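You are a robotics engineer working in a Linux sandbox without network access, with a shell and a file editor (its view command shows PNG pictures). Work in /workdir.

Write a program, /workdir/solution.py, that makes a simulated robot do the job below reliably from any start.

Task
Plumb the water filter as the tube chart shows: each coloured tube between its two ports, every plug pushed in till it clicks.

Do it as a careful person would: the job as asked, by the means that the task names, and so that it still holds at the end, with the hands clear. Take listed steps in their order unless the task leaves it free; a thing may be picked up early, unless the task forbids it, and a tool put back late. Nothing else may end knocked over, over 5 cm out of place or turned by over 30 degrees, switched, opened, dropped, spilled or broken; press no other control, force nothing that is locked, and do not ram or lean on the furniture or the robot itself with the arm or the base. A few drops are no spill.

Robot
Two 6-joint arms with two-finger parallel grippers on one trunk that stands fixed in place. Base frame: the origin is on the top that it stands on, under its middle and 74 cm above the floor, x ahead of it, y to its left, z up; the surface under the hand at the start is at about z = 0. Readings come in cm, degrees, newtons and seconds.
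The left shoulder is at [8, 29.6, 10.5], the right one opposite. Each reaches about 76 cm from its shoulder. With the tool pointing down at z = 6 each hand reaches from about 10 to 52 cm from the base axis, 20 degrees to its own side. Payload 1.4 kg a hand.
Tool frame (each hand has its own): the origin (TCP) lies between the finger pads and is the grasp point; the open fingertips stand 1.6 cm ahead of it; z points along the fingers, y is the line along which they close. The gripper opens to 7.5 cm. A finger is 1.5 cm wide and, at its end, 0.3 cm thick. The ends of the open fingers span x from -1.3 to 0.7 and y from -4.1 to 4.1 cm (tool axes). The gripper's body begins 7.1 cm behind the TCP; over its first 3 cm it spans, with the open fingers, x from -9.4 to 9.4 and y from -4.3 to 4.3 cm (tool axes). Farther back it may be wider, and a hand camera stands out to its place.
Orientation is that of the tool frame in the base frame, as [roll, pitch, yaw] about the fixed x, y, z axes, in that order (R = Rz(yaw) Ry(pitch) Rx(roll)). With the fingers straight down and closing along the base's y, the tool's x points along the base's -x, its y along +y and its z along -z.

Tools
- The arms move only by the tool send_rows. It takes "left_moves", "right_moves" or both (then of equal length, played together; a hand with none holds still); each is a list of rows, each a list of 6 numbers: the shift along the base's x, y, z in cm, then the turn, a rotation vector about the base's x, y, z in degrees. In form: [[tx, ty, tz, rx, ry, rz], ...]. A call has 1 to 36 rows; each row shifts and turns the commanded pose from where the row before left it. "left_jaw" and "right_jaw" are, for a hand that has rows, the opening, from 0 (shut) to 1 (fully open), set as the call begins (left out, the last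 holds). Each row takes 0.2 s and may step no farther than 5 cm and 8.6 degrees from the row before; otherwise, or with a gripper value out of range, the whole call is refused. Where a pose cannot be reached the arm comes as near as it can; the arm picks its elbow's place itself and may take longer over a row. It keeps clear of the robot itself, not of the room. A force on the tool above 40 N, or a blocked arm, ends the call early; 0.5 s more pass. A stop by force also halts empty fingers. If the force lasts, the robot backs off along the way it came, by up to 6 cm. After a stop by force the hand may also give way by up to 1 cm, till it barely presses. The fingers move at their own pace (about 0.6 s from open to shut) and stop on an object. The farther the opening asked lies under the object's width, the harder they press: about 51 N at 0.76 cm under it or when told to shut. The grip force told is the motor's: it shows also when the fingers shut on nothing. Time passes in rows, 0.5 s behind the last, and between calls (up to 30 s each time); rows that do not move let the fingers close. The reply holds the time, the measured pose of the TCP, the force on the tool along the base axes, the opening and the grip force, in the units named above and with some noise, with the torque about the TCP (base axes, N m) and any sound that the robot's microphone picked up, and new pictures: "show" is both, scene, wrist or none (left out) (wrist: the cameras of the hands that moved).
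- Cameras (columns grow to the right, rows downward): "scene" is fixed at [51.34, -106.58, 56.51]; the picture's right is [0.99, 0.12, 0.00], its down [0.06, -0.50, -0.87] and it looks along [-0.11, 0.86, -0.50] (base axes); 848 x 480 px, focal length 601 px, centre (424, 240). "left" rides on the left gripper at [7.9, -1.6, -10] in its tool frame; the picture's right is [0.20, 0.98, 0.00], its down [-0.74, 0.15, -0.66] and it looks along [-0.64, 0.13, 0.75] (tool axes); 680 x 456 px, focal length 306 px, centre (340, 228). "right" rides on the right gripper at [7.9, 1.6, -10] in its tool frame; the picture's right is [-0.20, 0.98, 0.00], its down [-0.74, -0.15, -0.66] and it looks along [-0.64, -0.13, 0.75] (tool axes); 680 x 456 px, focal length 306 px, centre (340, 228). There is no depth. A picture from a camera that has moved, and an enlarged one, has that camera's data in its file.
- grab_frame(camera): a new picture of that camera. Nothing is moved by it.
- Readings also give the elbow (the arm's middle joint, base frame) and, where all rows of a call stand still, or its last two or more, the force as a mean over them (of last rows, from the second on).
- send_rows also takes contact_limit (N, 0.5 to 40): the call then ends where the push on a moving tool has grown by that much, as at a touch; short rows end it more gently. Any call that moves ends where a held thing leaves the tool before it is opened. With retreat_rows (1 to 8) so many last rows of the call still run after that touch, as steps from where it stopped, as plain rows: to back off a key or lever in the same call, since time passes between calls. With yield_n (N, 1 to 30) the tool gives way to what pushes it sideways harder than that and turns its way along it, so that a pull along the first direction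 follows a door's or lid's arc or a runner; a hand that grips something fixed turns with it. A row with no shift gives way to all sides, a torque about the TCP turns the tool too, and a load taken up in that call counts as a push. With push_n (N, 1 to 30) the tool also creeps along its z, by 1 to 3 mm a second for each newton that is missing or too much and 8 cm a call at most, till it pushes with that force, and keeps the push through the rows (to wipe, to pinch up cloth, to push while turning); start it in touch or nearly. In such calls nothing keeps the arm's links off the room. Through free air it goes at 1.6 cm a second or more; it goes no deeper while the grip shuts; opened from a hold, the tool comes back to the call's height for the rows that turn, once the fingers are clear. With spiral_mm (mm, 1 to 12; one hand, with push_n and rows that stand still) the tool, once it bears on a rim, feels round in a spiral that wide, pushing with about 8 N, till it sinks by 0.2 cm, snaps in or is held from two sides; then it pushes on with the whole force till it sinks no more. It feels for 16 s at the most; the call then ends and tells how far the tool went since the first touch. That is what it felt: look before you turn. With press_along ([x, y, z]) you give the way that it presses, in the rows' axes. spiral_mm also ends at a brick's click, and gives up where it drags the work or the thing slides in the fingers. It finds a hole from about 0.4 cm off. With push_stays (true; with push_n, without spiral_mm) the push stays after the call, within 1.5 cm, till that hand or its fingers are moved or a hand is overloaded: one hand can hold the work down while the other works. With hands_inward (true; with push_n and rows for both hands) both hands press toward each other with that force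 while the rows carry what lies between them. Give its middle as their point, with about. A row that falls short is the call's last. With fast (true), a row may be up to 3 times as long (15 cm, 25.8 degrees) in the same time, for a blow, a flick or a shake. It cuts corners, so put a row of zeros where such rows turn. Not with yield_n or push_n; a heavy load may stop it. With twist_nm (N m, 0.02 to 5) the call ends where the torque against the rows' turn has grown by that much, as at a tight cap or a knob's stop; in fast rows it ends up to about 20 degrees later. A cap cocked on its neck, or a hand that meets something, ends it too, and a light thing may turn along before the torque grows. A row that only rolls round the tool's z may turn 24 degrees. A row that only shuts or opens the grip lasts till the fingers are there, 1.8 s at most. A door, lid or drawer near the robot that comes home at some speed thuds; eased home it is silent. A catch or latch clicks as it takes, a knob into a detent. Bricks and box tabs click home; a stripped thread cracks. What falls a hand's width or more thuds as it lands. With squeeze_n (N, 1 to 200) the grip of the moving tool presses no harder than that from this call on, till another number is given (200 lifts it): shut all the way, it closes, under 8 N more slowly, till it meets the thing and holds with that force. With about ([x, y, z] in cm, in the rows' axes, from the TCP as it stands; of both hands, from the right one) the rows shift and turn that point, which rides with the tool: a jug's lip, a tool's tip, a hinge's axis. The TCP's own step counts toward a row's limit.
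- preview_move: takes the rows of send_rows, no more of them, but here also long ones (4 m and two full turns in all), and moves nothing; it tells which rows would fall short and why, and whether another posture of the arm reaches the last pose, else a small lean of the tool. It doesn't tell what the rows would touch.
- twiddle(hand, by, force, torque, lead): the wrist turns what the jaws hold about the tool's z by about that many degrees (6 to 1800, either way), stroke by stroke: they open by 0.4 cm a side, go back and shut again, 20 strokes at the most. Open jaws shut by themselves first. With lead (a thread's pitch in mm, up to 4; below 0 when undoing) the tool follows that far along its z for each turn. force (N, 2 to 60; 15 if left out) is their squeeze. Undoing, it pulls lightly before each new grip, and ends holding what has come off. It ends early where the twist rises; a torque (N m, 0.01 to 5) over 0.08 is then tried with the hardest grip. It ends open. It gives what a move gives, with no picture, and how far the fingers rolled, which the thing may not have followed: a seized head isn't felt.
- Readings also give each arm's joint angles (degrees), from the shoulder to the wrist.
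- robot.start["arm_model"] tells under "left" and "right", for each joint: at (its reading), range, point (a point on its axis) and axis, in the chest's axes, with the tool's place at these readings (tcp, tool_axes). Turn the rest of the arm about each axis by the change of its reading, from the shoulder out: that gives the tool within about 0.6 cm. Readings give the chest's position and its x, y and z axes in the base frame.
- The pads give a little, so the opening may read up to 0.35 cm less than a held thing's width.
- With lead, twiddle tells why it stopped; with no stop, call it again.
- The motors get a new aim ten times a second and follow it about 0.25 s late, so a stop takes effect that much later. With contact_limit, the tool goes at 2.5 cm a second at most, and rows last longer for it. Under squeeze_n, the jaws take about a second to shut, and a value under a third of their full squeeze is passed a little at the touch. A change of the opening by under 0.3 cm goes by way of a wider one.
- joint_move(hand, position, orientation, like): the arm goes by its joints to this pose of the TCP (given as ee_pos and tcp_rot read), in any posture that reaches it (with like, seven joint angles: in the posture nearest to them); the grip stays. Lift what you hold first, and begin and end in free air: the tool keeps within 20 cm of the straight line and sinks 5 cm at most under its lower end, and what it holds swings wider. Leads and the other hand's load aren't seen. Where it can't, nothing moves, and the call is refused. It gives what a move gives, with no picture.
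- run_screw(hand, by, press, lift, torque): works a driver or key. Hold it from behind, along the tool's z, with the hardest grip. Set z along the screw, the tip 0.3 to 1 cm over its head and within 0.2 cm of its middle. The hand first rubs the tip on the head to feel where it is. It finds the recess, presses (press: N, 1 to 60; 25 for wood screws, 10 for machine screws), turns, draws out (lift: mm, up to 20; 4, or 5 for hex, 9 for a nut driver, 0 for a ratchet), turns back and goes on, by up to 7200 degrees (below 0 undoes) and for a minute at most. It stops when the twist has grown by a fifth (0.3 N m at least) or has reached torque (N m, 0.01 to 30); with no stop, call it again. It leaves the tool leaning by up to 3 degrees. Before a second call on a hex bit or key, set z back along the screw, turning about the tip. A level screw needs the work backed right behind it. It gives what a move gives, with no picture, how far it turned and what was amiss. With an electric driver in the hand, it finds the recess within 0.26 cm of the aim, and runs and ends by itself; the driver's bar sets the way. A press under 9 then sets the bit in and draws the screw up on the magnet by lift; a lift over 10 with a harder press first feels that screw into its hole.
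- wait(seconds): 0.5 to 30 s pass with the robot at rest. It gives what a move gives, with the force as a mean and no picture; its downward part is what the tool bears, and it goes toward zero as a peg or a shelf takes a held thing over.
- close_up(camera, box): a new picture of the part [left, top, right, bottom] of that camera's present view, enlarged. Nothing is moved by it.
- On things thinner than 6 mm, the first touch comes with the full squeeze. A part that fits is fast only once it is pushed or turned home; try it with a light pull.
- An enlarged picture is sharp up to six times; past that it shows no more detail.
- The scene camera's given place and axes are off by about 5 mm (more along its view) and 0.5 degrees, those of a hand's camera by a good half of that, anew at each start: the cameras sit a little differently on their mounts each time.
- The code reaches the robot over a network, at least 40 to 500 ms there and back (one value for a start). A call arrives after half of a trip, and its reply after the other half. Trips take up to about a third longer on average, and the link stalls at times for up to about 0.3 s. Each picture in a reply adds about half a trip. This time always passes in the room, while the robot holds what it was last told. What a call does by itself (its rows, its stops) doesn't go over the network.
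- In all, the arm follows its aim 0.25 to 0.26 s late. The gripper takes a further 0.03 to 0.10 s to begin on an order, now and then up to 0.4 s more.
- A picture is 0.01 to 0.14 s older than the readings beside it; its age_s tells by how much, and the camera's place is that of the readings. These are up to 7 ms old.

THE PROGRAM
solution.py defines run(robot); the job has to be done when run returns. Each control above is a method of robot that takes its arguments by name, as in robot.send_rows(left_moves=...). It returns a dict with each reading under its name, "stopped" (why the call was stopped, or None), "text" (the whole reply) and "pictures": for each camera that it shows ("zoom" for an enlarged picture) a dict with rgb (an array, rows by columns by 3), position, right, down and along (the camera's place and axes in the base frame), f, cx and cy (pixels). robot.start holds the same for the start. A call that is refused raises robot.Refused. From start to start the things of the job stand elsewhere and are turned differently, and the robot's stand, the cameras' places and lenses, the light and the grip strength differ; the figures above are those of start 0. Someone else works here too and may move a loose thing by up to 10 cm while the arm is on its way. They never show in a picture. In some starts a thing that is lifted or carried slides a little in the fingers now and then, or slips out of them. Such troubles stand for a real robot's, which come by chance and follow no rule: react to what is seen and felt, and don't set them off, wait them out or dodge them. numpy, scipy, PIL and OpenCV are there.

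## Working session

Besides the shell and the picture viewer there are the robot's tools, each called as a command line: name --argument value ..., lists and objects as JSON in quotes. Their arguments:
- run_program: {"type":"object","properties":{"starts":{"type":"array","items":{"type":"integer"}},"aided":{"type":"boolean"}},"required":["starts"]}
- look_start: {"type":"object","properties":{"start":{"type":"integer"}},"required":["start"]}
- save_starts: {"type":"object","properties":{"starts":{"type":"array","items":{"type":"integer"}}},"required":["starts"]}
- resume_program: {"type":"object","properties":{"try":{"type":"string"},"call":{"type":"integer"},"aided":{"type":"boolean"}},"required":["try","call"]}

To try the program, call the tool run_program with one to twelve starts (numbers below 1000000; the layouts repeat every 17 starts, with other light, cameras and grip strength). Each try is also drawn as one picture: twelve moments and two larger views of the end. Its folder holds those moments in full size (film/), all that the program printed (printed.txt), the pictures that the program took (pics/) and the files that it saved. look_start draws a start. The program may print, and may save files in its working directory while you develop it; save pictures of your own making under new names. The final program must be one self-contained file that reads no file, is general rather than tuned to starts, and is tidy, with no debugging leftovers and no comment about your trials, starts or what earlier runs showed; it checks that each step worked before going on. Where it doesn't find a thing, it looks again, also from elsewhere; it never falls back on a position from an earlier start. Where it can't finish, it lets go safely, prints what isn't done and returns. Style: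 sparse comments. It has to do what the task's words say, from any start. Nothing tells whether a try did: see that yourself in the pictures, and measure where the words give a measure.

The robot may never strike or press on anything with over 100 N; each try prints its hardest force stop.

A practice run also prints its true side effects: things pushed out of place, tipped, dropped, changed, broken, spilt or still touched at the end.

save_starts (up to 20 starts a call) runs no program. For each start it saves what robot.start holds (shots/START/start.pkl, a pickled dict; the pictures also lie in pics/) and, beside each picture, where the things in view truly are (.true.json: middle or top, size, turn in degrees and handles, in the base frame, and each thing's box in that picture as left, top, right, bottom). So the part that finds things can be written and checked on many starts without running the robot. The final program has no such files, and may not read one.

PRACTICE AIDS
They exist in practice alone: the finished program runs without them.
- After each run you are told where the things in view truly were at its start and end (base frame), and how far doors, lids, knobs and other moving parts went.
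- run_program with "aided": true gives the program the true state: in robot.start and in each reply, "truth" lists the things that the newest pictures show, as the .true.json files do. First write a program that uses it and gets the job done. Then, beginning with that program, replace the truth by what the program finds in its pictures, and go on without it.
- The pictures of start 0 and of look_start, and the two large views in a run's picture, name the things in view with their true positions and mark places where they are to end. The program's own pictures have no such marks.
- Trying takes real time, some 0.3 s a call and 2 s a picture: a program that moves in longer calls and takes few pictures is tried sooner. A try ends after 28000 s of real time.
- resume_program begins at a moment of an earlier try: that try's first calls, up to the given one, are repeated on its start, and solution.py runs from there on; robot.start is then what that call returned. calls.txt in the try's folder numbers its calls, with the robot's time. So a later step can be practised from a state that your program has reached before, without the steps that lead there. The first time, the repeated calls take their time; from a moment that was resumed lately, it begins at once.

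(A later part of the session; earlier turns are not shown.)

```bash
cd /workdir; cat parts/p6*.py
```

```text
SLANT, PLUMB = np.float64(-41), np.float64(90)
OPEN, AJAR, NARROW, LIFT = 3.4, 3.0, 2.6, 12.0
FIRST, SECOND = (3.5, 3.9), (1.5, 3.0)  # how far over and behind its port a first and a second plug arrive
ON_CREST, HANGING = 8.5, 5.0  # the heights at which the free plug of a half plugged tube rests
STEM = PLUG_TIP - PLUG_FRONT
FINGERTIPS = np.array([(x, y, 1.6) for x in (0.55, -0.3) for y in (-0.85, 0.85)])
BEARINGS = np.arange(0, 360, 10.)


def usual_grip(theta):
    """A plug's middle and axis in the tool's axes; one that can be pushed in is held by its rear."""
    t = np.radians(theta)
    axis, pad = np.stack([np.sin(t), 0 * t, np.cos(t)], -1), np.array([0.05, 0, 1.0])
    return pad + ((abs(theta) < 55) * (1.3 - axis @ pad))[..., None] * axis, axis


def slant_of(grip):
    return np.degrees(np.arctan2(grip[1][..., 0], grip[1][..., 2]))


def grip_of(tool, middle, axis):
    """How the fingers hold a plug that they have closed on."""
    return apply(inverse(tool), middle) * [1, 0, 1], unit(axis @ tool[:3, :3] * [1, 0, 1])


def holding(grip, middle, axis, closing):
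    """Tool poses that bring a held plug to a place, with the fingers closing along a direction."""
    R = tool_axes(axis, closing, slant_of(grip))
    return pose(R, middle - (R @ grip[0][..., None])[..., 0])


def spun(axis, theta, spin):
    """The line of closing that is level, with the fingers pointing down, when spin is 0."""
    across = unit(np.cross(axis, UP) + [1e-6, 0, 0]) * np.sign(theta)[..., None]
    spin = np.radians(spin)[..., None]
    return np.cos(spin) * across + np.sin(spin) * np.cross(axis, across)


def grasps(middle, axis, theta, spin=0.0):
    T = holding(usual_grip(theta), middle, axis, spun(axis, theta, spin))
    return shifted(T, np.maximum(0.1 - apply(T, FINGERTIPS)[..., 2].min(-1), 0)[..., None] * UP)


def drawn_back(T, axis, back, up):
    """The tool moved away from a plug, across its axis."""
    return shifted(T, np.asarray(back)[..., None] * np.cross(axis, T[..., :3, 1]) + np.asarray(up)[..., None] * UP)


def u_line(middle, axis, side, length):
    """Points along a tube in its rest shape, from one plug's tip round to the other's."""
    back = np.array([-PLUG_TIP, 2, length / 2, length - 2, length, length - 2, length / 2, 2, -PLUG_TIP])
    across = U_WIDTH * np.array([0, 0, 0, 0, 0.5, 1, 1, 1, 1])
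    return middle[..., None, :] - back[:, None] * axis[..., None, :] + across[:, None] * side[..., None, :]


def hanging_line(middle, axis, side, length):
    """The like for a tube that is held by one plug; its far half hangs from the bend, down to the table."""
    bend = middle + length * unit(-axis - 0.27 * norm(axis[..., :2])[..., None] * UP)
    leg = unit(0.9 * axis - UP)
    line = np.stack([middle + PLUG_TIP * axis, middle - 2 * axis, (middle - length * axis + 2 * bend + 3 * middle) / 6, bend,
                     *(bend + 4.2 * side + k * leg for k in (2, length / 2, length, length + 4.5))], -2)
    return np.maximum(line, [-999, -999, PLUG_RADIUS])


def densify(line, parts=3):
    steps = np.arange((line.shape[-2] - 1) * parts + 1) / parts
    return np.maximum(1 - abs(steps[:, None] - np.arange(line.shape[-2])), 0) @ line


def plug_rod(middle, axis):
    return rods([middle + 0.9 * axis, middle - 0.8 * axis], PLUG_RADIUS)


def arch_rods(a, b, axis, length):
    """The space in and under a tube from an upright plug at a to a plug at b, whose end makes the last two rods."""
    span = (b - a) * [1, 1, 0]
    rise = np.sqrt(max(length ** 2 - 0.2 * norm(span) ** 2, 16))
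    level = np.array([[0.4], [0.6], [0.82], [1]])
    lean = -axis * [1, 1, 0] * 0.25 / max(norm(axis[:2]), 0.25)
    middle = (a + b) / 2 + rise * (level * UP + level ** 1.3 * lean)
    half = np.array([[0.44], [0.36], [0.22], [0.02]]) * span + np.array([[0.3], [0.6], [1.1], [0.4]]) * unit(span)
    return np.concatenate([rods([a, *(middle - half), *(middle + half)[::-1]], 0.7),
                           np.c_[middle - half, middle + half, np.full(4, 0.3)][:3],
                           rods([middle[0] + half[0], b], 0.5), plug_rod(b, axis)])


def ease(room, poses, gap, ignore=(), enough=36, bonus=0.0):
    """How comfortable each sequence of tool poses is: about 1 at best, below -5 if it is not possible.

    The most promising ones are tried till enough are found.
    """
    q = room.cal.reading(poses)
    limber = np.minimum(joint_room(q).min(-1) - 4, 12) / 20
    for T in room.mishaps:
        bonus = bonus - 0.5 * (norm(apply(poses[:, 0], MARKS) - apply(T, MARKS)).max(1) < 3.5)
    order = np.argsort(-limber - bonus)
    order, rated = order[limber[order] > 0][:300], np.full(len(q), -9.0)
    for part in np.array_split(order, 1 + len(order) // 20):
        firm, soft = room.clearances(q[part].reshape(-1, 6), gap, ignore).reshape(q[part].shape[:2] + (2,)).min(1).T
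        rated[part] = np.where(firm < -0.25, -9, limber[part] + 1.5 * np.minimum(firm, 0.2) + 0.3 * np.minimum(soft, 0.6)
                               + 0.4 * np.minimum(soft + 0.6, 0))
        if (rated > 0).sum() >= enough:
            break
    return rated + bonus


def port_ease(room, port, grip, colour, hover):
    """The ease of pushing a held plug into a port and leaving it, for each bearing."""
    seated = holding(grip, port + PLUG_FRONT * UP, -UP, room.across(BEARINGS))
    poses = [seated, *(drawn_back(seated, -UP, *step) for step in ((0, hover[0] + STEM), (hover[1], hover[0] + STEM), (4, 1)))]
    aims = sprung(np.nan_to_num(room.cal.reading(seated)), grip[0] + PLUG_TIP * grip[1], np.array([0, 0, 23, 0, 0, 0]))
    strain = np.minimum(own_room(aims, *body_spheres('right', aims, forward('right', aims), 1.3)[:2]) - 1.5, joint_room(aims) / 3)
    return ease(room, np.stack(poses, 1), 2.2, (colour,), bonus=0.25 * np.clip(strain, -4, 0))


def withdrawal(T, axis, back, early, late, parts):
    """Poses by which the hand draws back from a standing plug, rising at once or toward the end."""
    return np.stack([drawn_back(T, axis, back * part, early * (1 - np.exp(-back * part / 1.4)) + late * part ** 2)
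                     for part in parts], -3)


def way_out(room, T, axis, gap):
    """The best such way that ends clear of the tubes."""
    back, early, late = grid([4., 5.5, 7, 9], [0., 1, 2, 3.2], [0.5, 2, 4])
    poses = withdrawal(T, axis, back, early, late, (0.1, 0.2, 0.35, 0.5, 0.7, 1))
    q = room.cal.reading(poses)
    free = room.clearances(q.reshape(-1, 6), gap).reshape(q.shape[:2] + (2,))
    rated = (5 * np.minimum(free[..., 0], 0.5).mean(1) + 3 * np.minimum(free[..., 0].min(1), 0)
             + 0.5 * np.minimum(free[..., 1], 0).mean(1) + np.minimum(free[:, -1].min(1), 1.2)
             - 0.05 * np.hypot(back, early + late) + 0.5 * np.minimum(joint_room(q).min(1) - 3, 0))
    return poses[rated.argmax()]


def lift_of(plug):
    return max(PORT_TOP + PLUG_TIP + SECOND[0] - plug[0][2], 0.8) * UP


def hangs_low(plug):
    return plug[0][2] < 7.5


def second_grasp(room, colour, seat, plug, length, ends):
    """The best way to take a hanging plug to a port, whose ease is given for each slant.

    Gives its rating, the slant and spin of the grasp, and the bearing at the port.
    """
    room = copy.copy(room)
    room.tubes = {**room.tubes, colour: np.r_[arch_rods(seat, *plug[:2], length)[:-2], plug_rod(seat, -UP)]}
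    theta, spin = grid(list(ends), BEARINGS)
    T = grasps(plug[0], plug[1], theta, spin)
    twist = angle(T[:, None, :3, 1] * [1, 1, 0], room.across(BEARINGS))
    then = np.array([ends[t] for t in theta]) - (twist / 90) ** 2
    way = withdrawal(T, plug[1], 5., np.clip(7.8 - plug[0][2], 0, 3), 1., (0, 0.2, 0.45, 1))
    # At a steep slant the hand's camera bears on the tube's bend, and a plug with nothing under it gives way
    risk = np.maximum(theta + 37, 0) / 25 * (1 + (T[:, :3, 1] @ (seat - plug[0]) > -1)) * (1 + 2 * hangs_low(plug))
    rated = ease(room, np.concatenate([way, shifted(T, lift_of(plug))[:, None]], 1), AJAR, enough=40,
                 bonus=then.max(1) - abs(theta + 40) / 100 - risk - 0.3 * hangs_low(plug))
    k = rated.argmax()
    return rated[k], theta[k], spin[k], BEARINGS[then[k].argmax()]


def end_ease(room, port, colour):
    return {theta: port_ease(room, port, usual_grip(theta), colour, SECOND) for theta in np.arange(-45, -14, 5.)}


def rest_places(room, seat, away):
    """Where the free plug may come to rest beside a seated one: on a cartridge's crest, or hanging lower."""
    x, y, _ = apply(inverse(room.cal.board), seat + 4.3 * away)
    crest = CARTRIDGES[abs(CARTRIDGES - y).argmin()]
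    off = abs(y - crest) if abs(x) < 6.8 else 9
    places = [(x, y, ON_CREST)] * int(off < 1.2) + [(x, y + max(3 - off, 0) * np.sign(y - crest), HANGING)] * int(off > 0.5)
    return apply(room.cal.board, places)


def first_ports(room, colour, ports, length):
    """For either side (along the tool's y) that the other plug may be on: a rating, a port and a bearing."""
    places = apply(room.cal.board, PORT_XYZ[ports])
    ends, best = [end_ease(room, place, colour) for place in places], {}
    for k in (0, 1):
        seat, first = places[k] + PLUG_FRONT * UP, port_ease(room, places[k], usual_grip(SLANT), colour, FIRST)
        detour = max(np.max(list(ends[1 - k].values())) - 0.7, -3)
        for side in (1, -1):
            away = side * room.across(BEARINGS)
            crowd = room.tube_distance(densify(u_line(seat, -UP, away, length)), (colour,)).min(1)
            rated = first + 0.3 * np.minimum(crowd - 2, 0) - (angle(away, places[1 - k] - places[k]) / 80) ** 2
            rests = [rest_places(room, seat, direction) for direction in away]
            promise = rated + 0.35 * np.array([rest[:, 2].mean() for rest in rests])
            for j in [j for j in np.argsort(-promise)[:3] if rated[j] > -2]:
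                axis = unit(-UP - 0.15 * away[j])
                then = [max(second_grasp(room, colour, seat, (rest, axis), length, ends[1 - k])[0], detour) for rest in rests[j]]
                best[side] = max(best.get(side, (-9,)), (rated[j] + np.mean(then), ports[k], BEARINGS[j]))
    return best


def pick_ways(T, lift):
    return np.stack([T, shifted(T, 5 * UP), shifted(T, lift * UP)], -3)


def finger_room(plug, closing, others, gap):
    """The opening and the sideways shift that keep the fingers off other plugs."""
    sides = np.full(2, gap / 2)
    for other in others:
        offset = other[0] - plug[0]
        if abs(offset @ plug[1]) < 2.6:
            k = int(offset @ closing > 0)
            sides[k] = np.clip(abs(offset @ closing) / 2 - 0.15, 0.85, sides[k])
    return sides.sum(), (sides[1] - sides[0]) / 2 * closing


def places_to_lay(room, colour, length, side, start, theta):
    """Free places (midway between the plugs), directions, tool poses and ratings for a tube to be picked at a slant."""
    x, y, yaw = grid(np.arange(-20, 75, 2.5), np.arange(-90, 35, 2.5), np.arange(0, 360, 10.))
    centre = np.stack([x, y, np.full_like(x, PLUG_RADIUS)], 1)
    keep = np.maximum(room.overhang(centre), room.overhang(centre - length * heading(yaw)) - 3) < 0
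    keep[keep] = np.repeat(room.firm_distance(centre[::36], False) > 4, 36)[keep]
    centre, yaw = centre[keep], yaw[keep]
    for swing in (10, -10):
        middle = centre - side * U_WIDTH / 2 * heading(yaw + 90)
        q = room.cal.reading(pick_ways(grasps(middle, heading(yaw + swing), theta), 9))
        keep = (joint_room(q).min(1) > 6) & ((theta == SLANT) | (abs(q[:, 0, 5]) < 70))
        centre, yaw, middle = centre[keep], yaw[keep], middle[keep]
    line = densify(u_line(middle, heading(yaw), side * heading(yaw + 90), length), 2)
    firm = room.firm_distance(line, False).min(1)
    rated = 0.3 * (np.minimum(np.minimum(firm, room.tube_distance(line, (colour,)).min(1) + 0.5), 3.5) - 3.5)
    rated -= (norm(centre - start) + norm(centre - room.cal.board[:3, 3])) / 150
    picks = np.concatenate([pick_ways(grasps(middle, heading(yaw + swing), theta), 9)[:, ::2] for swing in (10, -10)], 1)
    return [values[firm > 1.5] for values in (centre, yaw, picks, rated - (theta != SLANT))]


def lay_way(room, colour, grip, places):
    """The rating and the tool pose for laying down a tube; its other plug is on the grip's side grip[2]."""
    centre, yaw, picks, rated = (np.repeat(values, 3, 0) for values in places)
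    theta, axis = slant_of(grip), heading(yaw)
    closing = spun(axis, theta, np.tile([0., -20, 20], len(places[0])))
    dip = np.radians(max(-SLANT - abs(theta), 0) if theta < 0 else max(60 - theta, 0))
    T = holding(grip, centre - grip[2] * U_WIDTH / 2 * spun(axis, theta, 0.0) + (0.15 + PLUG_TIP * np.sin(dip)) * UP,
                np.cos(dip) * axis - np.sin(dip) * UP, closing)
    T = shifted(T, np.maximum(0.25 - apply(T, FINGERTIPS)[..., 2].min(-1), 0)[:, None] * UP)
    ways, rated = pick_ways(T, LIFT), rated - 0.8 * abs(closing[:, 2])
    keep = joint_room(room.cal.reading(ways)).min(1) > 4
    if not keep.any():
        return -9, None
    rated = ease(room, np.concatenate([ways[keep], picks[keep]], 1), 2.6, (colour,), 12, rated[keep])
    return rated.max(), T[keep][rated.argmax()]


def lies_flat(plug):
    return abs(plug[1][2]) < 0.2 and plug[0][2] < 1.5


def pick_options(room, colour, plugs):
    """Ways to take a plug of a free tube: rating, side of the other plug, plug, slant, spin, skew, other plugs.

    A lying plug may be taken at a skew; the closing fingers then turn it.
    """
    options = []
    for plug in plugs:
        others = [other for other in plugs if other is not plug] or [(room.tubes[colour][:, :3].mean(0),)]
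        for low, high in ((60, 95), (100, 115), (120, 135), (-130, -100), (-95, -75), (-70, -15), (SLANT, SLANT)):
            theta, spin, skew = grid(np.arange(low, high + 1, 5.), np.arange(-180, 180, 7.5), np.arange(-40, 41, 10.))
            keep = (skew == 0) | (abs(spin) < 25) & (abs(theta) > 70) & lies_flat(plug)
            theta, spin, skew = theta[keep], spin[keep], skew[keep]
            T = grasps(plug[0], turn(skew[:, None] * UP) @ plug[1], theta, spin)
            askew = abs(T[:, 2, 1]) + np.maximum(T[:, 2, 2] + 0.3, 0)
            bonus = -3 * askew - abs(skew) / 60 - abs(abs(theta) - 90) / 150 + 0.1 * min(plug[2] - 0.6, 0)
            rated = ease(room, pick_ways(T, 9)[askew < 0.7], NARROW, (colour,), 5, bonus[askew < 0.7])
            if rated.size and rated.max() > -5:
                k = np.flatnonzero(askew < 0.7)[rated.argmax()]
                side = np.sign(T[k, :3, 1] @ (others[0][0] - plug[0]))
                options.append((rated.max(), side, plug, theta[k], spin[k], skew[k], others))
    return sorted(options, key=lambda option: -option[0])


def turning_pick(room, colour, options, places):
    """The best of these ways to take a tube that lets it be laid at one of the places; or None."""
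    best, choice = -5, None
    for option in options:
        if option[0] + 0.5 > best:
            rating = option[0] + lay_way(room, colour, (*usual_grip(option[3]), option[1]), places)[0]
            best, choice = (rating, option) if rating > best else (best, choice)
    return choice


def vantage(room, now, gap, points, slopes, distances, apart=(), ignore=(), wide=False):
    """A posture near `now` from which the hand's camera sees these points, and not as the eyes `apart` do.

    With wide, they may lie toward a side of the picture.
    """
    bearing, slope, distance = grid(np.arange(0, 360, 15.), slopes, distances)
    toward = -(np.sin(np.radians(slope))[:, None] * heading(bearing) + np.cos(np.radians(slope))[:, None] * UP)
    eyes = points.mean(0) - distance[:, None] * toward
    sight = points[:, None, None] + np.arange(1.5, 18)[:, None] * unit(eyes - points[:, None])[:, :, None]
    cost = 200 * ramp(room.distance(sight, ignore).min(2), 0.6, 0).mean(0) + 3 * (distance - min(distances))
    for eye in apart:
        cost += 8 * np.maximum(55 - angle(toward, points.mean(0) - eye), 0)
    k, roll, aside = grid(np.arange(len(eyes)), np.arange(0, 360, 20.), [0, -0.5, 0.5] if wide else [0])
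    R = turn(toward[k] * roll[:, None]) @ turn_onto(unit([0, -0.36, 1] + aside[:, None] * [1, 0.1, 0]), toward[k])
    q = room.cal.reading(pose(R, eyes[k]) @ inverse(room.cal.mount))
    order = np.flatnonzero(joint_room(q) > 6)
    order = order[np.argsort((cost[k] + norm((q - now) * [1.5, 1, 1, 1, 1, 0.7]))[order])][:1500]
    for part in np.array_split(order, 1 + len(order) // 30):
        good = room.clearance(q[part], gap) > 2
        if good.any():
            return q[part[good.argmax()]]
    raise Setback('there is no place to look from')
```

```bash
cd /workdir; cat parts/p7*.py
```

```text
SURVEY = np.array([(-10, -15, 92, 85, 130, -95), (25, -15, 92, 85, 135, -100), (45, -5, 85, 85, 130, -95),
                   (0, -25, 105, 84, 90, 0), (-50, -15, 92, 85, 45, 100), (-20, -15, 92, 85, 50, 95),
                   (15, -15, 92, 85, 45, 100)], float)
POKES = np.stack(grid(*[np.arange(-0.7, 0.71, 0.07)] * 2), 1)  # places ahead of and beside a hole as seen


class Tube:
    def __init__(self, colour, ports):
        self.colour, self.ports, self.seated = colour, ports, []
        self.length = 16.0
        self.place = None
        self.rests = None  # where the free plug may be once the other is seated
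        self.plan, self.side = None, 1
        self.misses = self.turns = 0


class Job:
    def __init__(self, robot):
        self.arm = Arm(robot)
        self.room, self.cal = self.arm.room, self.arm.cal
        self.white, self.tubes = None, []
        self.held = None  # the plug's middle and axis in the tool's axes, and the side of the other plug

    def port(self, index):
        return apply(self.cal.board, PORT_XYZ[index])

    def shots(self, tube, views):
        return [(view, tint(view, tube.colour, self.white)) for view in views]

    def survey(self):
        """Parks the left arm, and finds the filter, the chart and the tubes."""
        arm, views, chart = self.arm, [], None
        left, right = arm.posture('left'), arm.posture()
        arm.follow([left, np.r_[left[0], -15, 110, 80, 90, 0], PARKED], 'left')
        arm.follow([right, np.r_[right[0], -20, 100, 82, 90, 0]], gap=0)
        for swing in (0, 12, -12):
            for q in SURVEY + [swing, 0, 0, 0, 0, 0]:
                if arm.follow([arm.posture(), q]):
                    raise Setback('the arm was stopped while looking round')
                views.append(arm.look())
            if calibrate(self.cal, views):
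                self.white = plate_colour(views, self.cal.board)
                chart = read_chart(views, self.cal.board, self.white)
            if chart:
                break
        else:
            raise Setback('the filter and its chart could not be made out')
        self.room.chart = chart[0]
        self.tubes = sorted((Tube(*item) for item in chart[1].items()), key=lambda tube: -PORT_XYZ[tube.ports, 1].sum())
        views = [table_view(view, self.room) for view in views]
        for tube in self.tubes:
            shots = self.shots(tube, views)
            plugs = lying_plugs(shots, self.cal.board[:3, 3], 54)
            if plugs:
                self.note_lying(tube, plugs, tube_trace(shots, plugs))
                reach = norm(self.room.tubes[tube.colour][:, :3] - plugs[0][0]).max()
                tube.length = reach - 0.7 if 9 < reach < 20 else tube.length
        self.room.span_table()

    def note_lying(self, tube, plugs, trace=()):
        tube.place = np.mean([plug[0] for plug in plugs], 0)
        parts = [plug_rod(*plug[:2]) for plug in plugs]
        if len(trace):
            parts.append(np.c_[trace, trace, np.full(len(trace), 0.5)])
        else:
            parts += [rods([middle, middle - tube.length * axis], 0.5) for middle, axis, _ in plugs]
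        self.room.tubes[tube.colour] = np.concatenate(parts)

    def look_at(self, points, slopes, distances, *more):
        arm = self.arm
        arm.travel(vantage(self.room, arm.posture(), arm.gap, np.atleast_2d(points), slopes, distances, *more))
        view = arm.look()
        self.follow_filter(view)
        return view

    def follow_filter(self, view):
        """Keeps up with the filter, should it have been moved; tells whether this view shows where it is."""
        empty, board = np.setdiff1d(np.arange(len(PORTS)), list(self.room.plugged)).astype(int), self.cal.board
        ports, eye = self.port(empty), view.camera[:3, 3]
        due = (view.sees(ports[:, None] + np.c_[RING, np.zeros(8)]).all(1) & (angle(eye - ports, UP) < 55)).sum()
        if due < 2:
            return False
        for reach in (0.5, 1.7, None):
            guess = board if reach else (find_board(view, board) or [None])[0]
            moved, agree = (None, 0) if guess is None else match_board(view, guess, empty, reach or 0.5)
            if agree >= max(2, due / 2) or (reach == 0.5 and agree >= due / 3):
                break
        else:
            return False
        change = moved @ inverse(board)
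        if norm(apply(change, ports) - ports).min() > 0.3 and agree > 1:
            self.cal.board = moved
            for tube in self.tubes:
                tube.plan = None if norm(moved[:3, 3] - board[:3, 3]) > 1.5 else tube.plan
                if tube.seated:
                    parts, tube.rests = self.room.tubes[tube.colour], apply(change, tube.rests)
                    parts[:, :6] = apply(change, parts[:, :6].reshape(-1, 3)).reshape(-1, 6)
        return True

    def search_spots(self, tube):
        x, y = grid(np.arange(-10, 80, 18.), np.arange(-80, 40, 18.))
        spots = np.stack([x, y, np.full_like(x, 2)], 1)
        spots = spots[(self.room.overhang(spots) < 8) & (self.room.firm_distance(spots) > 0)]
        if tube.place is None:
            return spots
        return np.r_[[tube.place], spots[np.argsort(norm(spots - tube.place))]]

    def find_free(self, tube):
        """The plugs of a tube that is in no port: where it was last, or else anywhere on the table."""
        for k, spot in enumerate(self.search_spots(tube)):
            try:
                view = self.look_at(spot, (0., 15, 30), (30, 36) if k else (22, 26, 30))
                shots = self.shots(tube, [table_view(view, self.room)])
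                plugs = lying_plugs(shots, spot, 20)
                if plugs and (k or len(plugs) < 2 or norm(plugs[0][0] - spot) > 7):
                    spot = plugs[0][0]
                    view = self.look_at(spot, (0., 15, 30), (22, 26, 30))
                    shots = self.shots(tube, [table_view(view, self.room)])
                    plugs = lying_plugs(shots, spot, 16)
                if plugs and tube.misses < 2:
                    self.note_lying(tube, plugs, tube_trace(shots, plugs))
                    return plugs
                if plugs or self.room.firm_distance(spot, False) < 8:
                    plugs = self.find_raised(tube, [plugs[0][0] if plugs else spot * [1, 1, 0] + 4 * UP], 14, [view])
                if plugs:
                    self.note_lying(tube, plugs)
                    return plugs
            except Setback:
                continue
        raise Setback('it is nowhere to be seen')

    def find_raised(self, tube, spots, reach, views=()):
        """The loose plugs near these spots, in any pose, from two views or more."""
        views, spots = [filter_view(view, self.room) for view in views], np.array(spots)
        centre, near = spots.mean(0), reach < 10
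        for sure in (None, 0.58, 0.5, 0.44)[len(views):]:
            eyes = [view.camera[:3, 3] for view in views]
            view = self.look_at(np.r_[spots + 0.8 * UP, spots - 0.8 * UP], (30., 40, 52) if near else (15., 30, 45),
                                (20, 24, 29) if near else (26, 31, 36), eyes, [tube.colour], near)
            views.append(filter_view(view, self.room))
            if sure:
                plugs = raised_plugs(self.shots(tube, views), self.room, centre, reach, bool(tube.seated))
                if plugs and plugs[0][2] > sure - 0.1 * (tube.colour == 'black'):
                    return plugs
                spots = np.array([plug[0] for plug in plugs]) if plugs else spots
        return []

    def confirm(self, tube, plug, closing, lies):
        """Takes a last look at a plug from near by; gives its middle and axis."""
        view, (middle, axis) = self.arm.look(), plug[:2]
        steep = angle(view.camera[:3, 3] - middle, -axis) > 40
        frame = np.stack([axis, closing, np.cross(axis, closing)], 1)
        spread = [0.35 if steep else 0.05, 0.35, 0, 0, 0, 4] if lies else [0.03, 0.15, 0.15, 0, 0, 0]
        *seen, match = fit_plug(self.shots(tube, [view]), middle, axis, spread, frame, pull=0.005)
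        if match[0] < 0.28 and tube.misses % 2 == 0:
            raise Setback('its plug is not where it was')
        return seen if lies and match[0] > 0.35 else (middle, axis)

    def close_on(self, T, middle, axis, side):
        arm = self.arm
        arm.settle(T, apply(inverse(T), middle), 3)
        if not 0.3 < arm.grip(0) < 1.6:
            raise Setback('the fingers missed its plug')
        self.held = (*grip_of(arm.tool, middle + 1.7 * axis * (arm.gap < 0.8), axis), side)
        if arm.gap < 1.1:
            raise Setback('the fingers closed behind its plug')

    def take(self, tube, plug, theta, spin, skew, others):
        """Takes a plug of a free tube from above."""
        aimed, wide = turn(skew * UP) @ plug[1], OPEN + abs(skew) / 40
        closing, T = spun(aimed, theta, spin), grasps(plug[0], aimed, theta, spin)
        roomy = self.room.distance(plug[0] + np.array([[-0.6], [0.6]]) * wide * closing, [tube.colour]).min() > 0.8
        gap, shift = finger_room(plug, closing, others, wide if roomy and abs(closing[2]) < 0.2 else wide - OPEN + NARROW)
        self.arm.travel(self.cal.reading(shifted(T, shift + 5 * UP)), gap)
        middle, axis = self.confirm(tube, plug, spun(plug[1], theta, spin), lies_flat(plug))
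        aimed = turn(skew * UP) @ axis
        T = shifted(grasps(middle, aimed, theta, spin), shift - 0.5 * abs(closing[2]) * lies_flat(plug) * UP)
        self.arm.slide(drawn_back(T, aimed, -1.6 * np.sign(theta), 0))
        self.close_on(T, middle, aimed, np.sign((others[0][0] - middle) @ closing))

    def take_hanging(self, tube, plug, theta, spin):
        T = grasps(*plug[:2], theta, spin)
        way = way_out(self.room, T, plug[1], AJAR)[::-1]
        self.arm.travel(self.cal.reading(way[0]), AJAR)
        self.confirm(tube, plug, T[:3, 1], False)
        self.arm.slide(*way[1:], T, contact_limit=14)
        self.close_on(T, *plug[:2], 0)

    def load(self, tube):
        """The points that a carried tube fills, for poses of the tool."""
        middle, axis, side = self.held

        def points(tool):
            return densify(hanging_line(apply(tool, middle), tool[:, :3, :3] @ axis, side * tool[:, :3, 1], tube.length))

        return points

    def still_holds(self, least=1.05):
        if not least < self.arm.gap < 1.6:
            raise Setback('it slipped from the fingers')

    def lift(self, tube):
        """Lifts the hand straight up, as far as it reaches."""
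        heights = np.arange(0, LIFT + 1 - self.arm.tool[2, 3] + PLUG_RADIUS)
        poses = shifted(self.arm.tool, heights[:, None] * UP)
        self.arm.slide(*poses[joint_room(self.cal.reading(poses)) > 2][-1:], step=2)
        self.room.tubes.pop(tube.colour, None)
        self.still_holds(0.3)

    def lay_down(self, tube, T):
        arm = self.arm
        arm.travel(self.cal.reading(shifted(T, LIFT * UP)), load=self.load(tube))
        self.still_holds(0.3)
        arm.slide(shifted(T, 0.6 * UP))
        arm.settle(T, tries=2)
        middle, axis, side = self.held
        middle, axis = apply(T, middle), unit(T[:3, :3] @ axis * [1, 1, 0])
        self.note_lying(tube, [(middle + k * side * U_WIDTH * T[:3, 1], axis, 1) for k in (0, 1)])
        arm.grip(2.6)
        self.held = None
        arm.slide(shifted(T, 6 * UP), step=2)

    def places(self, tube, start, anyhow):
        """Where a tube may be laid to be picked at the slant, or (with anyhow) else from straight above."""
        places = [places_to_lay(self.room, tube.colour, tube.length, tube.side, start, theta) for theta in (SLANT, PLUMB)[:1 + anyhow]]
        return [np.concatenate(values) for values in zip(*places)]

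    def first_plug(self, tube):
        """Takes a plug of a free tube to its port, or else lays the tube so that this can be done."""
        plugs = self.find_free(tube)
        tube.plan = tube.plan or first_ports(self.room, tube.colour, tube.ports, tube.length)
        if not tube.plan:
            raise Setback('its ports are out of reach')
        tube.side = max(tube.plan, key=tube.plan.get)
        options, top = pick_options(self.room, tube.colour, plugs), tube.plan[tube.side][0]
        for rating, side, plug, theta, spin, skew, others in options:
            if theta == SLANT and abs(spin) < 10 and rating > -0.3 and tube.plan.get(side, (-9,))[0] > top - 0.3 - 0.15 * tube.turns:
                self.take(tube, plug, theta, spin, skew, others)
                self.lift(tube)
                _, port, bearing = tube.plan[side]
                self.arm.travel(self.cal.reading(self.over(self.port(port), bearing, *FIRST)), load=self.load(tube))
                self.seat(tube, port, bearing, FIRST)
                return
        places = self.places(tube, tube.place, tube.turns % 2 == 0)
        option = turning_pick(self.room, tube.colour, options, places)
        if option is None:
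            raise Setback('it lies out of reach')
        self.take(tube, *option[2:])
        self.lift(tube)
        self.put_back(tube, places)
        tube.turns += 1

    def put_back(self, tube, places):
        rating, T = lay_way(self.room, tube.colour, self.held, places)
        if rating < -5:
            raise Setback('there is no place to lay it')
        self.lay_down(tube, T)

    def second_plug(self, tube):
        arm, room = self.arm, self.room
        plugs = self.find_raised(tube, tube.rests, 7) or self.find_raised(tube, [self.seat_of(tube)], 24)
        if not plugs:
            raise Setback('its second plug is not to be seen')
        plug, seat, port = plugs[0], self.seat_of(tube), np.setdiff1d(tube.ports, tube.seated)[0]
        tube.rests = plug[0][None]
        room.tubes[tube.colour] = arch_rods(seat, *plug[:2], tube.length)
        ends = end_ease(room, self.port(port), tube.colour)
        rating, theta, spin, bearing = second_grasp(room, tube.colour, seat, plug, tube.length, ends)
        if rating < -5:
            raise Setback('its second plug is out of reach')
        self.take_hanging(tube, plug, theta, spin)
        arm.slide(shifted(arm.tool, lift_of(plug)), self.over(self.port(port), bearing, *SECOND))
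        self.seat(tube, port, bearing, SECOND)

    def seat_of(self, tube):
        return self.port(tube.seated[0]) + PLUG_FRONT * UP

    def tip(self):
        return self.held[0] + PLUG_TIP * self.held[1]

    def over(self, hole, bearing, height, back=0.0):
        """The tool's pose with the held plug upright and its tip this high over a hole."""
        T = holding((self.tip(), self.held[1]), hole + height * UP, -UP, self.room.across(bearing))
        return drawn_back(T, -UP, back, 0)

    def depth(self):
        return PORT_TOP - apply(self.arm.tool, self.tip())[2]

    def sight_hole(self, tube, port):
        """Where the port's hole is seen from just behind it; the tube may hide it from one side."""
        arm, start, before = self.arm, self.arm.tool, self.port(port)
        for aside in (0, 1.8, -1.8):
            if aside:
                arm.slide(shifted(start, aside * start[:3, 1] + 0.5 * UP))
            view = arm.look()
            pixels = locate_ports(view, before[None], 0.6)[1]
            if len(pixels):
                return view.on_level(pixels[0], PORT_TOP)
            if self.follow_filter(view) and norm(self.port(port) - before) > 0.5:
                break
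        if not tube.misses or norm(self.port(port) - before) > 1.5:
            raise Setback('its port is not where it was')
        return self.port(port)

    def measure_grip(self, tube):
        self.still_holds()
        view = self.arm.close_up(apply(self.arm.tool, self.held[0]), 2.4)
        grip, match = held_plug(view, self.cal.tool(view.q), self.held)
        if match > 0.8:
            self.held = (*grip, self.held[2])
        elif tube.misses % 2 == 0:
            raise Setback('its plug sits badly in the fingers')

    def seat(self, tube, port, bearing, hover):
        """Feels the held plug into a port, pushes it home and lets go."""
        arm, room = self.arm, self.room
        odds = (1 + ((POKES[:, 0] + 0.05) / 0.22) ** 2 + (POKES[:, 1] / 0.18) ** 2) ** -1.7
        for _ in range(3):
            hole = self.sight_hole(tube, port)
            self.measure_grip(tube)
            rated = port_ease(room, hole, self.held, tube.colour, hover) - (wrap(BEARINGS - bearing) / 18) ** 2
            if rated.max() < -3:
                raise Setback('its plug is too far askew in the fingers')
            bearing = BEARINGS[rated.argmax()]
            arm.slide(self.over(hole, bearing, hover[0]))
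            found = self.find_hole(hole, bearing, odds)
            if found is not None and self.push_home(found, bearing):
                break
            arm.slide(self.over(hole, bearing, hover[0]), self.over(hole, bearing, *hover))
        else:
            raise Setback('its plug did not go in')
        arm.grip(AJAR)
        tube.seated.append(port)
        seat, away = self.seat_of(tube), self.held[2] * room.across(bearing)
        tube.rests = rest_places(room, seat, away) if len(tube.seated) < 2 else hole[None] + PLUG_FRONT * UP
        tube.misses, self.held = 0, None
        room.tubes[tube.colour] = arch_rods(seat, tube.rests[0], unit(-UP - 0.15 * away), tube.length)
        way = way_out(room, arm.tool, -UP, arm.gap)
        room.plugged.add(port)
        arm.slide(*way)

    def find_hole(self, hole, bearing, odds):
        """Pokes round where a hole should be till the stem sinks in; gives the place, or None.

        The odds of each place of POKES fall as it is tried.
        """
        arm, tip = self.arm, self.tip()
        axes = self.room.across(bearing + np.array([90, 0]))
        spots, catch = hole + POKES @ axes, np.exp(-(norm(POKES[:, None] - POKES) / 0.2) ** 2)
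        aim, arm.clicks, rim = spots[(catch @ odds).argmax()], 0, 9
        arm.slide(self.over(aim, bearing, 0.7))
        for _ in range(7):
            above, below = self.over(aim, bearing, 0.5), self.over(aim, bearing, -0.45)
            arm.settle(above, tip, 2)
            arm.press(tip, (shifted(above, (arm.tool[2, 3] - above[2, 3]) * UP), 0, 0), (below, 0, 3), (below, 0, 1), (below, 8, 2))
            depth = self.depth()
            rim = min(rim, depth)
            if depth > min(0.7, rim + 0.5) or arm.clicks:
                return aim
            self.still_holds()
            odds *= 1 - 0.9 * np.exp(-(norm((spots - apply(arm.tool, tip) - 0.12 * axes[0])[:, :2]) / 0.19) ** 4)
            aim = spots[(catch @ odds).argmax()]
            arm.press(tip, (shifted(above, 0.3 * UP), 0, 3), (self.over(aim, bearing, 0.7), 0, 2))
        return None

    def push_home(self, hole, bearing):
        """Pushes a plug whose stem is in its hole till it clicks; tells whether it then stands a light pull."""
        arm, seated = self.arm, self.over(hole, bearing, -STEM)
        for force in (21, 26, 30):
            if not arm.clicks:
                arm.press(self.tip(), (seated, force, 4))
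        pushed = max(self.depth(), STEM + 0.3)
        for force in (6, 10, 14):
            arm.press(self.tip(), (seated, -force, 5))
            risen = pushed - self.depth()
            if risen > 1.5 or arm.force[2] < -3:
                break
        arm.press(self.tip(), (seated, 0, 2))
        self.still_holds()
        return risen < 1.5 and arm.clicks > 0

    def hang_back(self, tube):
        """Brings a second plug back beside the first, onto a cartridge if there is one."""
        arm, seat = self.arm, self.seat_of(tube)
        here = apply(arm.tool, self.held[0])
        toward = azimuth(tube.rests[0] - seat) + np.arange(-60, 61, 5.)
        rests = np.concatenate([rest_places(self.room, seat, heading(a))[-1:] for a in toward])
        rest = rests[(norm(rests - tube.rests[0]) - 2 * rests[:, 2]).argmin()]
        arm.slide(*(shifted(arm.tool, step) for step in (2 * UP, (rest - here) * [1, 1, 0] + 2 * UP)))
        tube.rests = rest[None]
        arm.slide(shifted(arm.tool, (max(rest[2], 7) - here[2] - 2) * UP), contact_limit=4)

    def let_go(self, tube):
        """Puts down what the hand holds and gets the hand clear."""
        arm = self.arm
        try:
            if self.held is not None and arm.gap > 0.3:
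                if tube.seated:
                    self.hang_back(tube)
                else:
                    self.lift(tube)
                    self.put_back(tube, self.places(tube, arm.tool[:3, 3], True))
                    return
        except Setback:
            pass
        if self.held is not None and not tube.seated:
            if arm.gap > 0.3:
                arm.sink()
            tube.place = arm.tool[:3, 3] * [1, 1, 0] + PLUG_RADIUS * UP
        self.held = None
        arm.grip(3.0)
        arm.back_off()

    def step(self, tube):
        try:
            self.second_plug(tube) if tube.seated else self.first_plug(tube)
        except Setback as setback:
            print(f'{tube.colour} tube: {setback}')
            tube.misses += 1
            self.room.mishaps.append(self.arm.tool)
            self.let_go(tube)
            tube.plan = None
            if tube.misses % 2 == 0 or 'port' in str(setback):
                self.inspect()

    def inspect(self):
        """Looks over the filter, and takes ports that are empty off the list of those done."""
        for y in (10, -10):
            try:
                view = self.look_at(apply(self.cal.board, [0, y, PORT_TOP + 1]), (0., 15, 30, 45), (30, 36, 42), (), COLOURS, True)
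            except Setback:
                continue
            empty = set(locate_ports(view, self.port(np.arange(len(PORTS))), 0.3)[0])
            self.room.plugged -= empty
            for tube in self.tubes:
                if set(tube.seated) & empty:
                    print(f'{tube.colour} tube: a plug has come out')
                    tube.place, tube.seated = self.seat_of(tube), [port for port in tube.seated if port not in empty]

    def plumb(self):
        for _ in range(2):
            for tube in self.tubes:
                tube.misses, steps = 0, 0
                while len(tube.seated) < 2 and tube.misses < 6 and steps < 14:
                    self.step(tube)
                    steps += 1
            self.inspect()
            if all(len(tube.seated) == 2 for tube in self.tubes):
                return


def run(robot):
    job = Job(robot)
    try:
        job.survey()
        job.plumb()
    except (Setback, robot.Refused) as setback:
        print(f'Stopped: {setback}')
    for tube in job.tubes:
        missing = [PORT_NAMES[port] for port in tube.ports if port not in tube.seated]
        if missing:
            print(f'Not done: the {tube.colour} tube is not plugged into {" and ".join(missing)}')
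    if job.tubes and all(len(tube.seated) == 2 for tube in job.tubes):
        print('All tubes are plugged in.')
```

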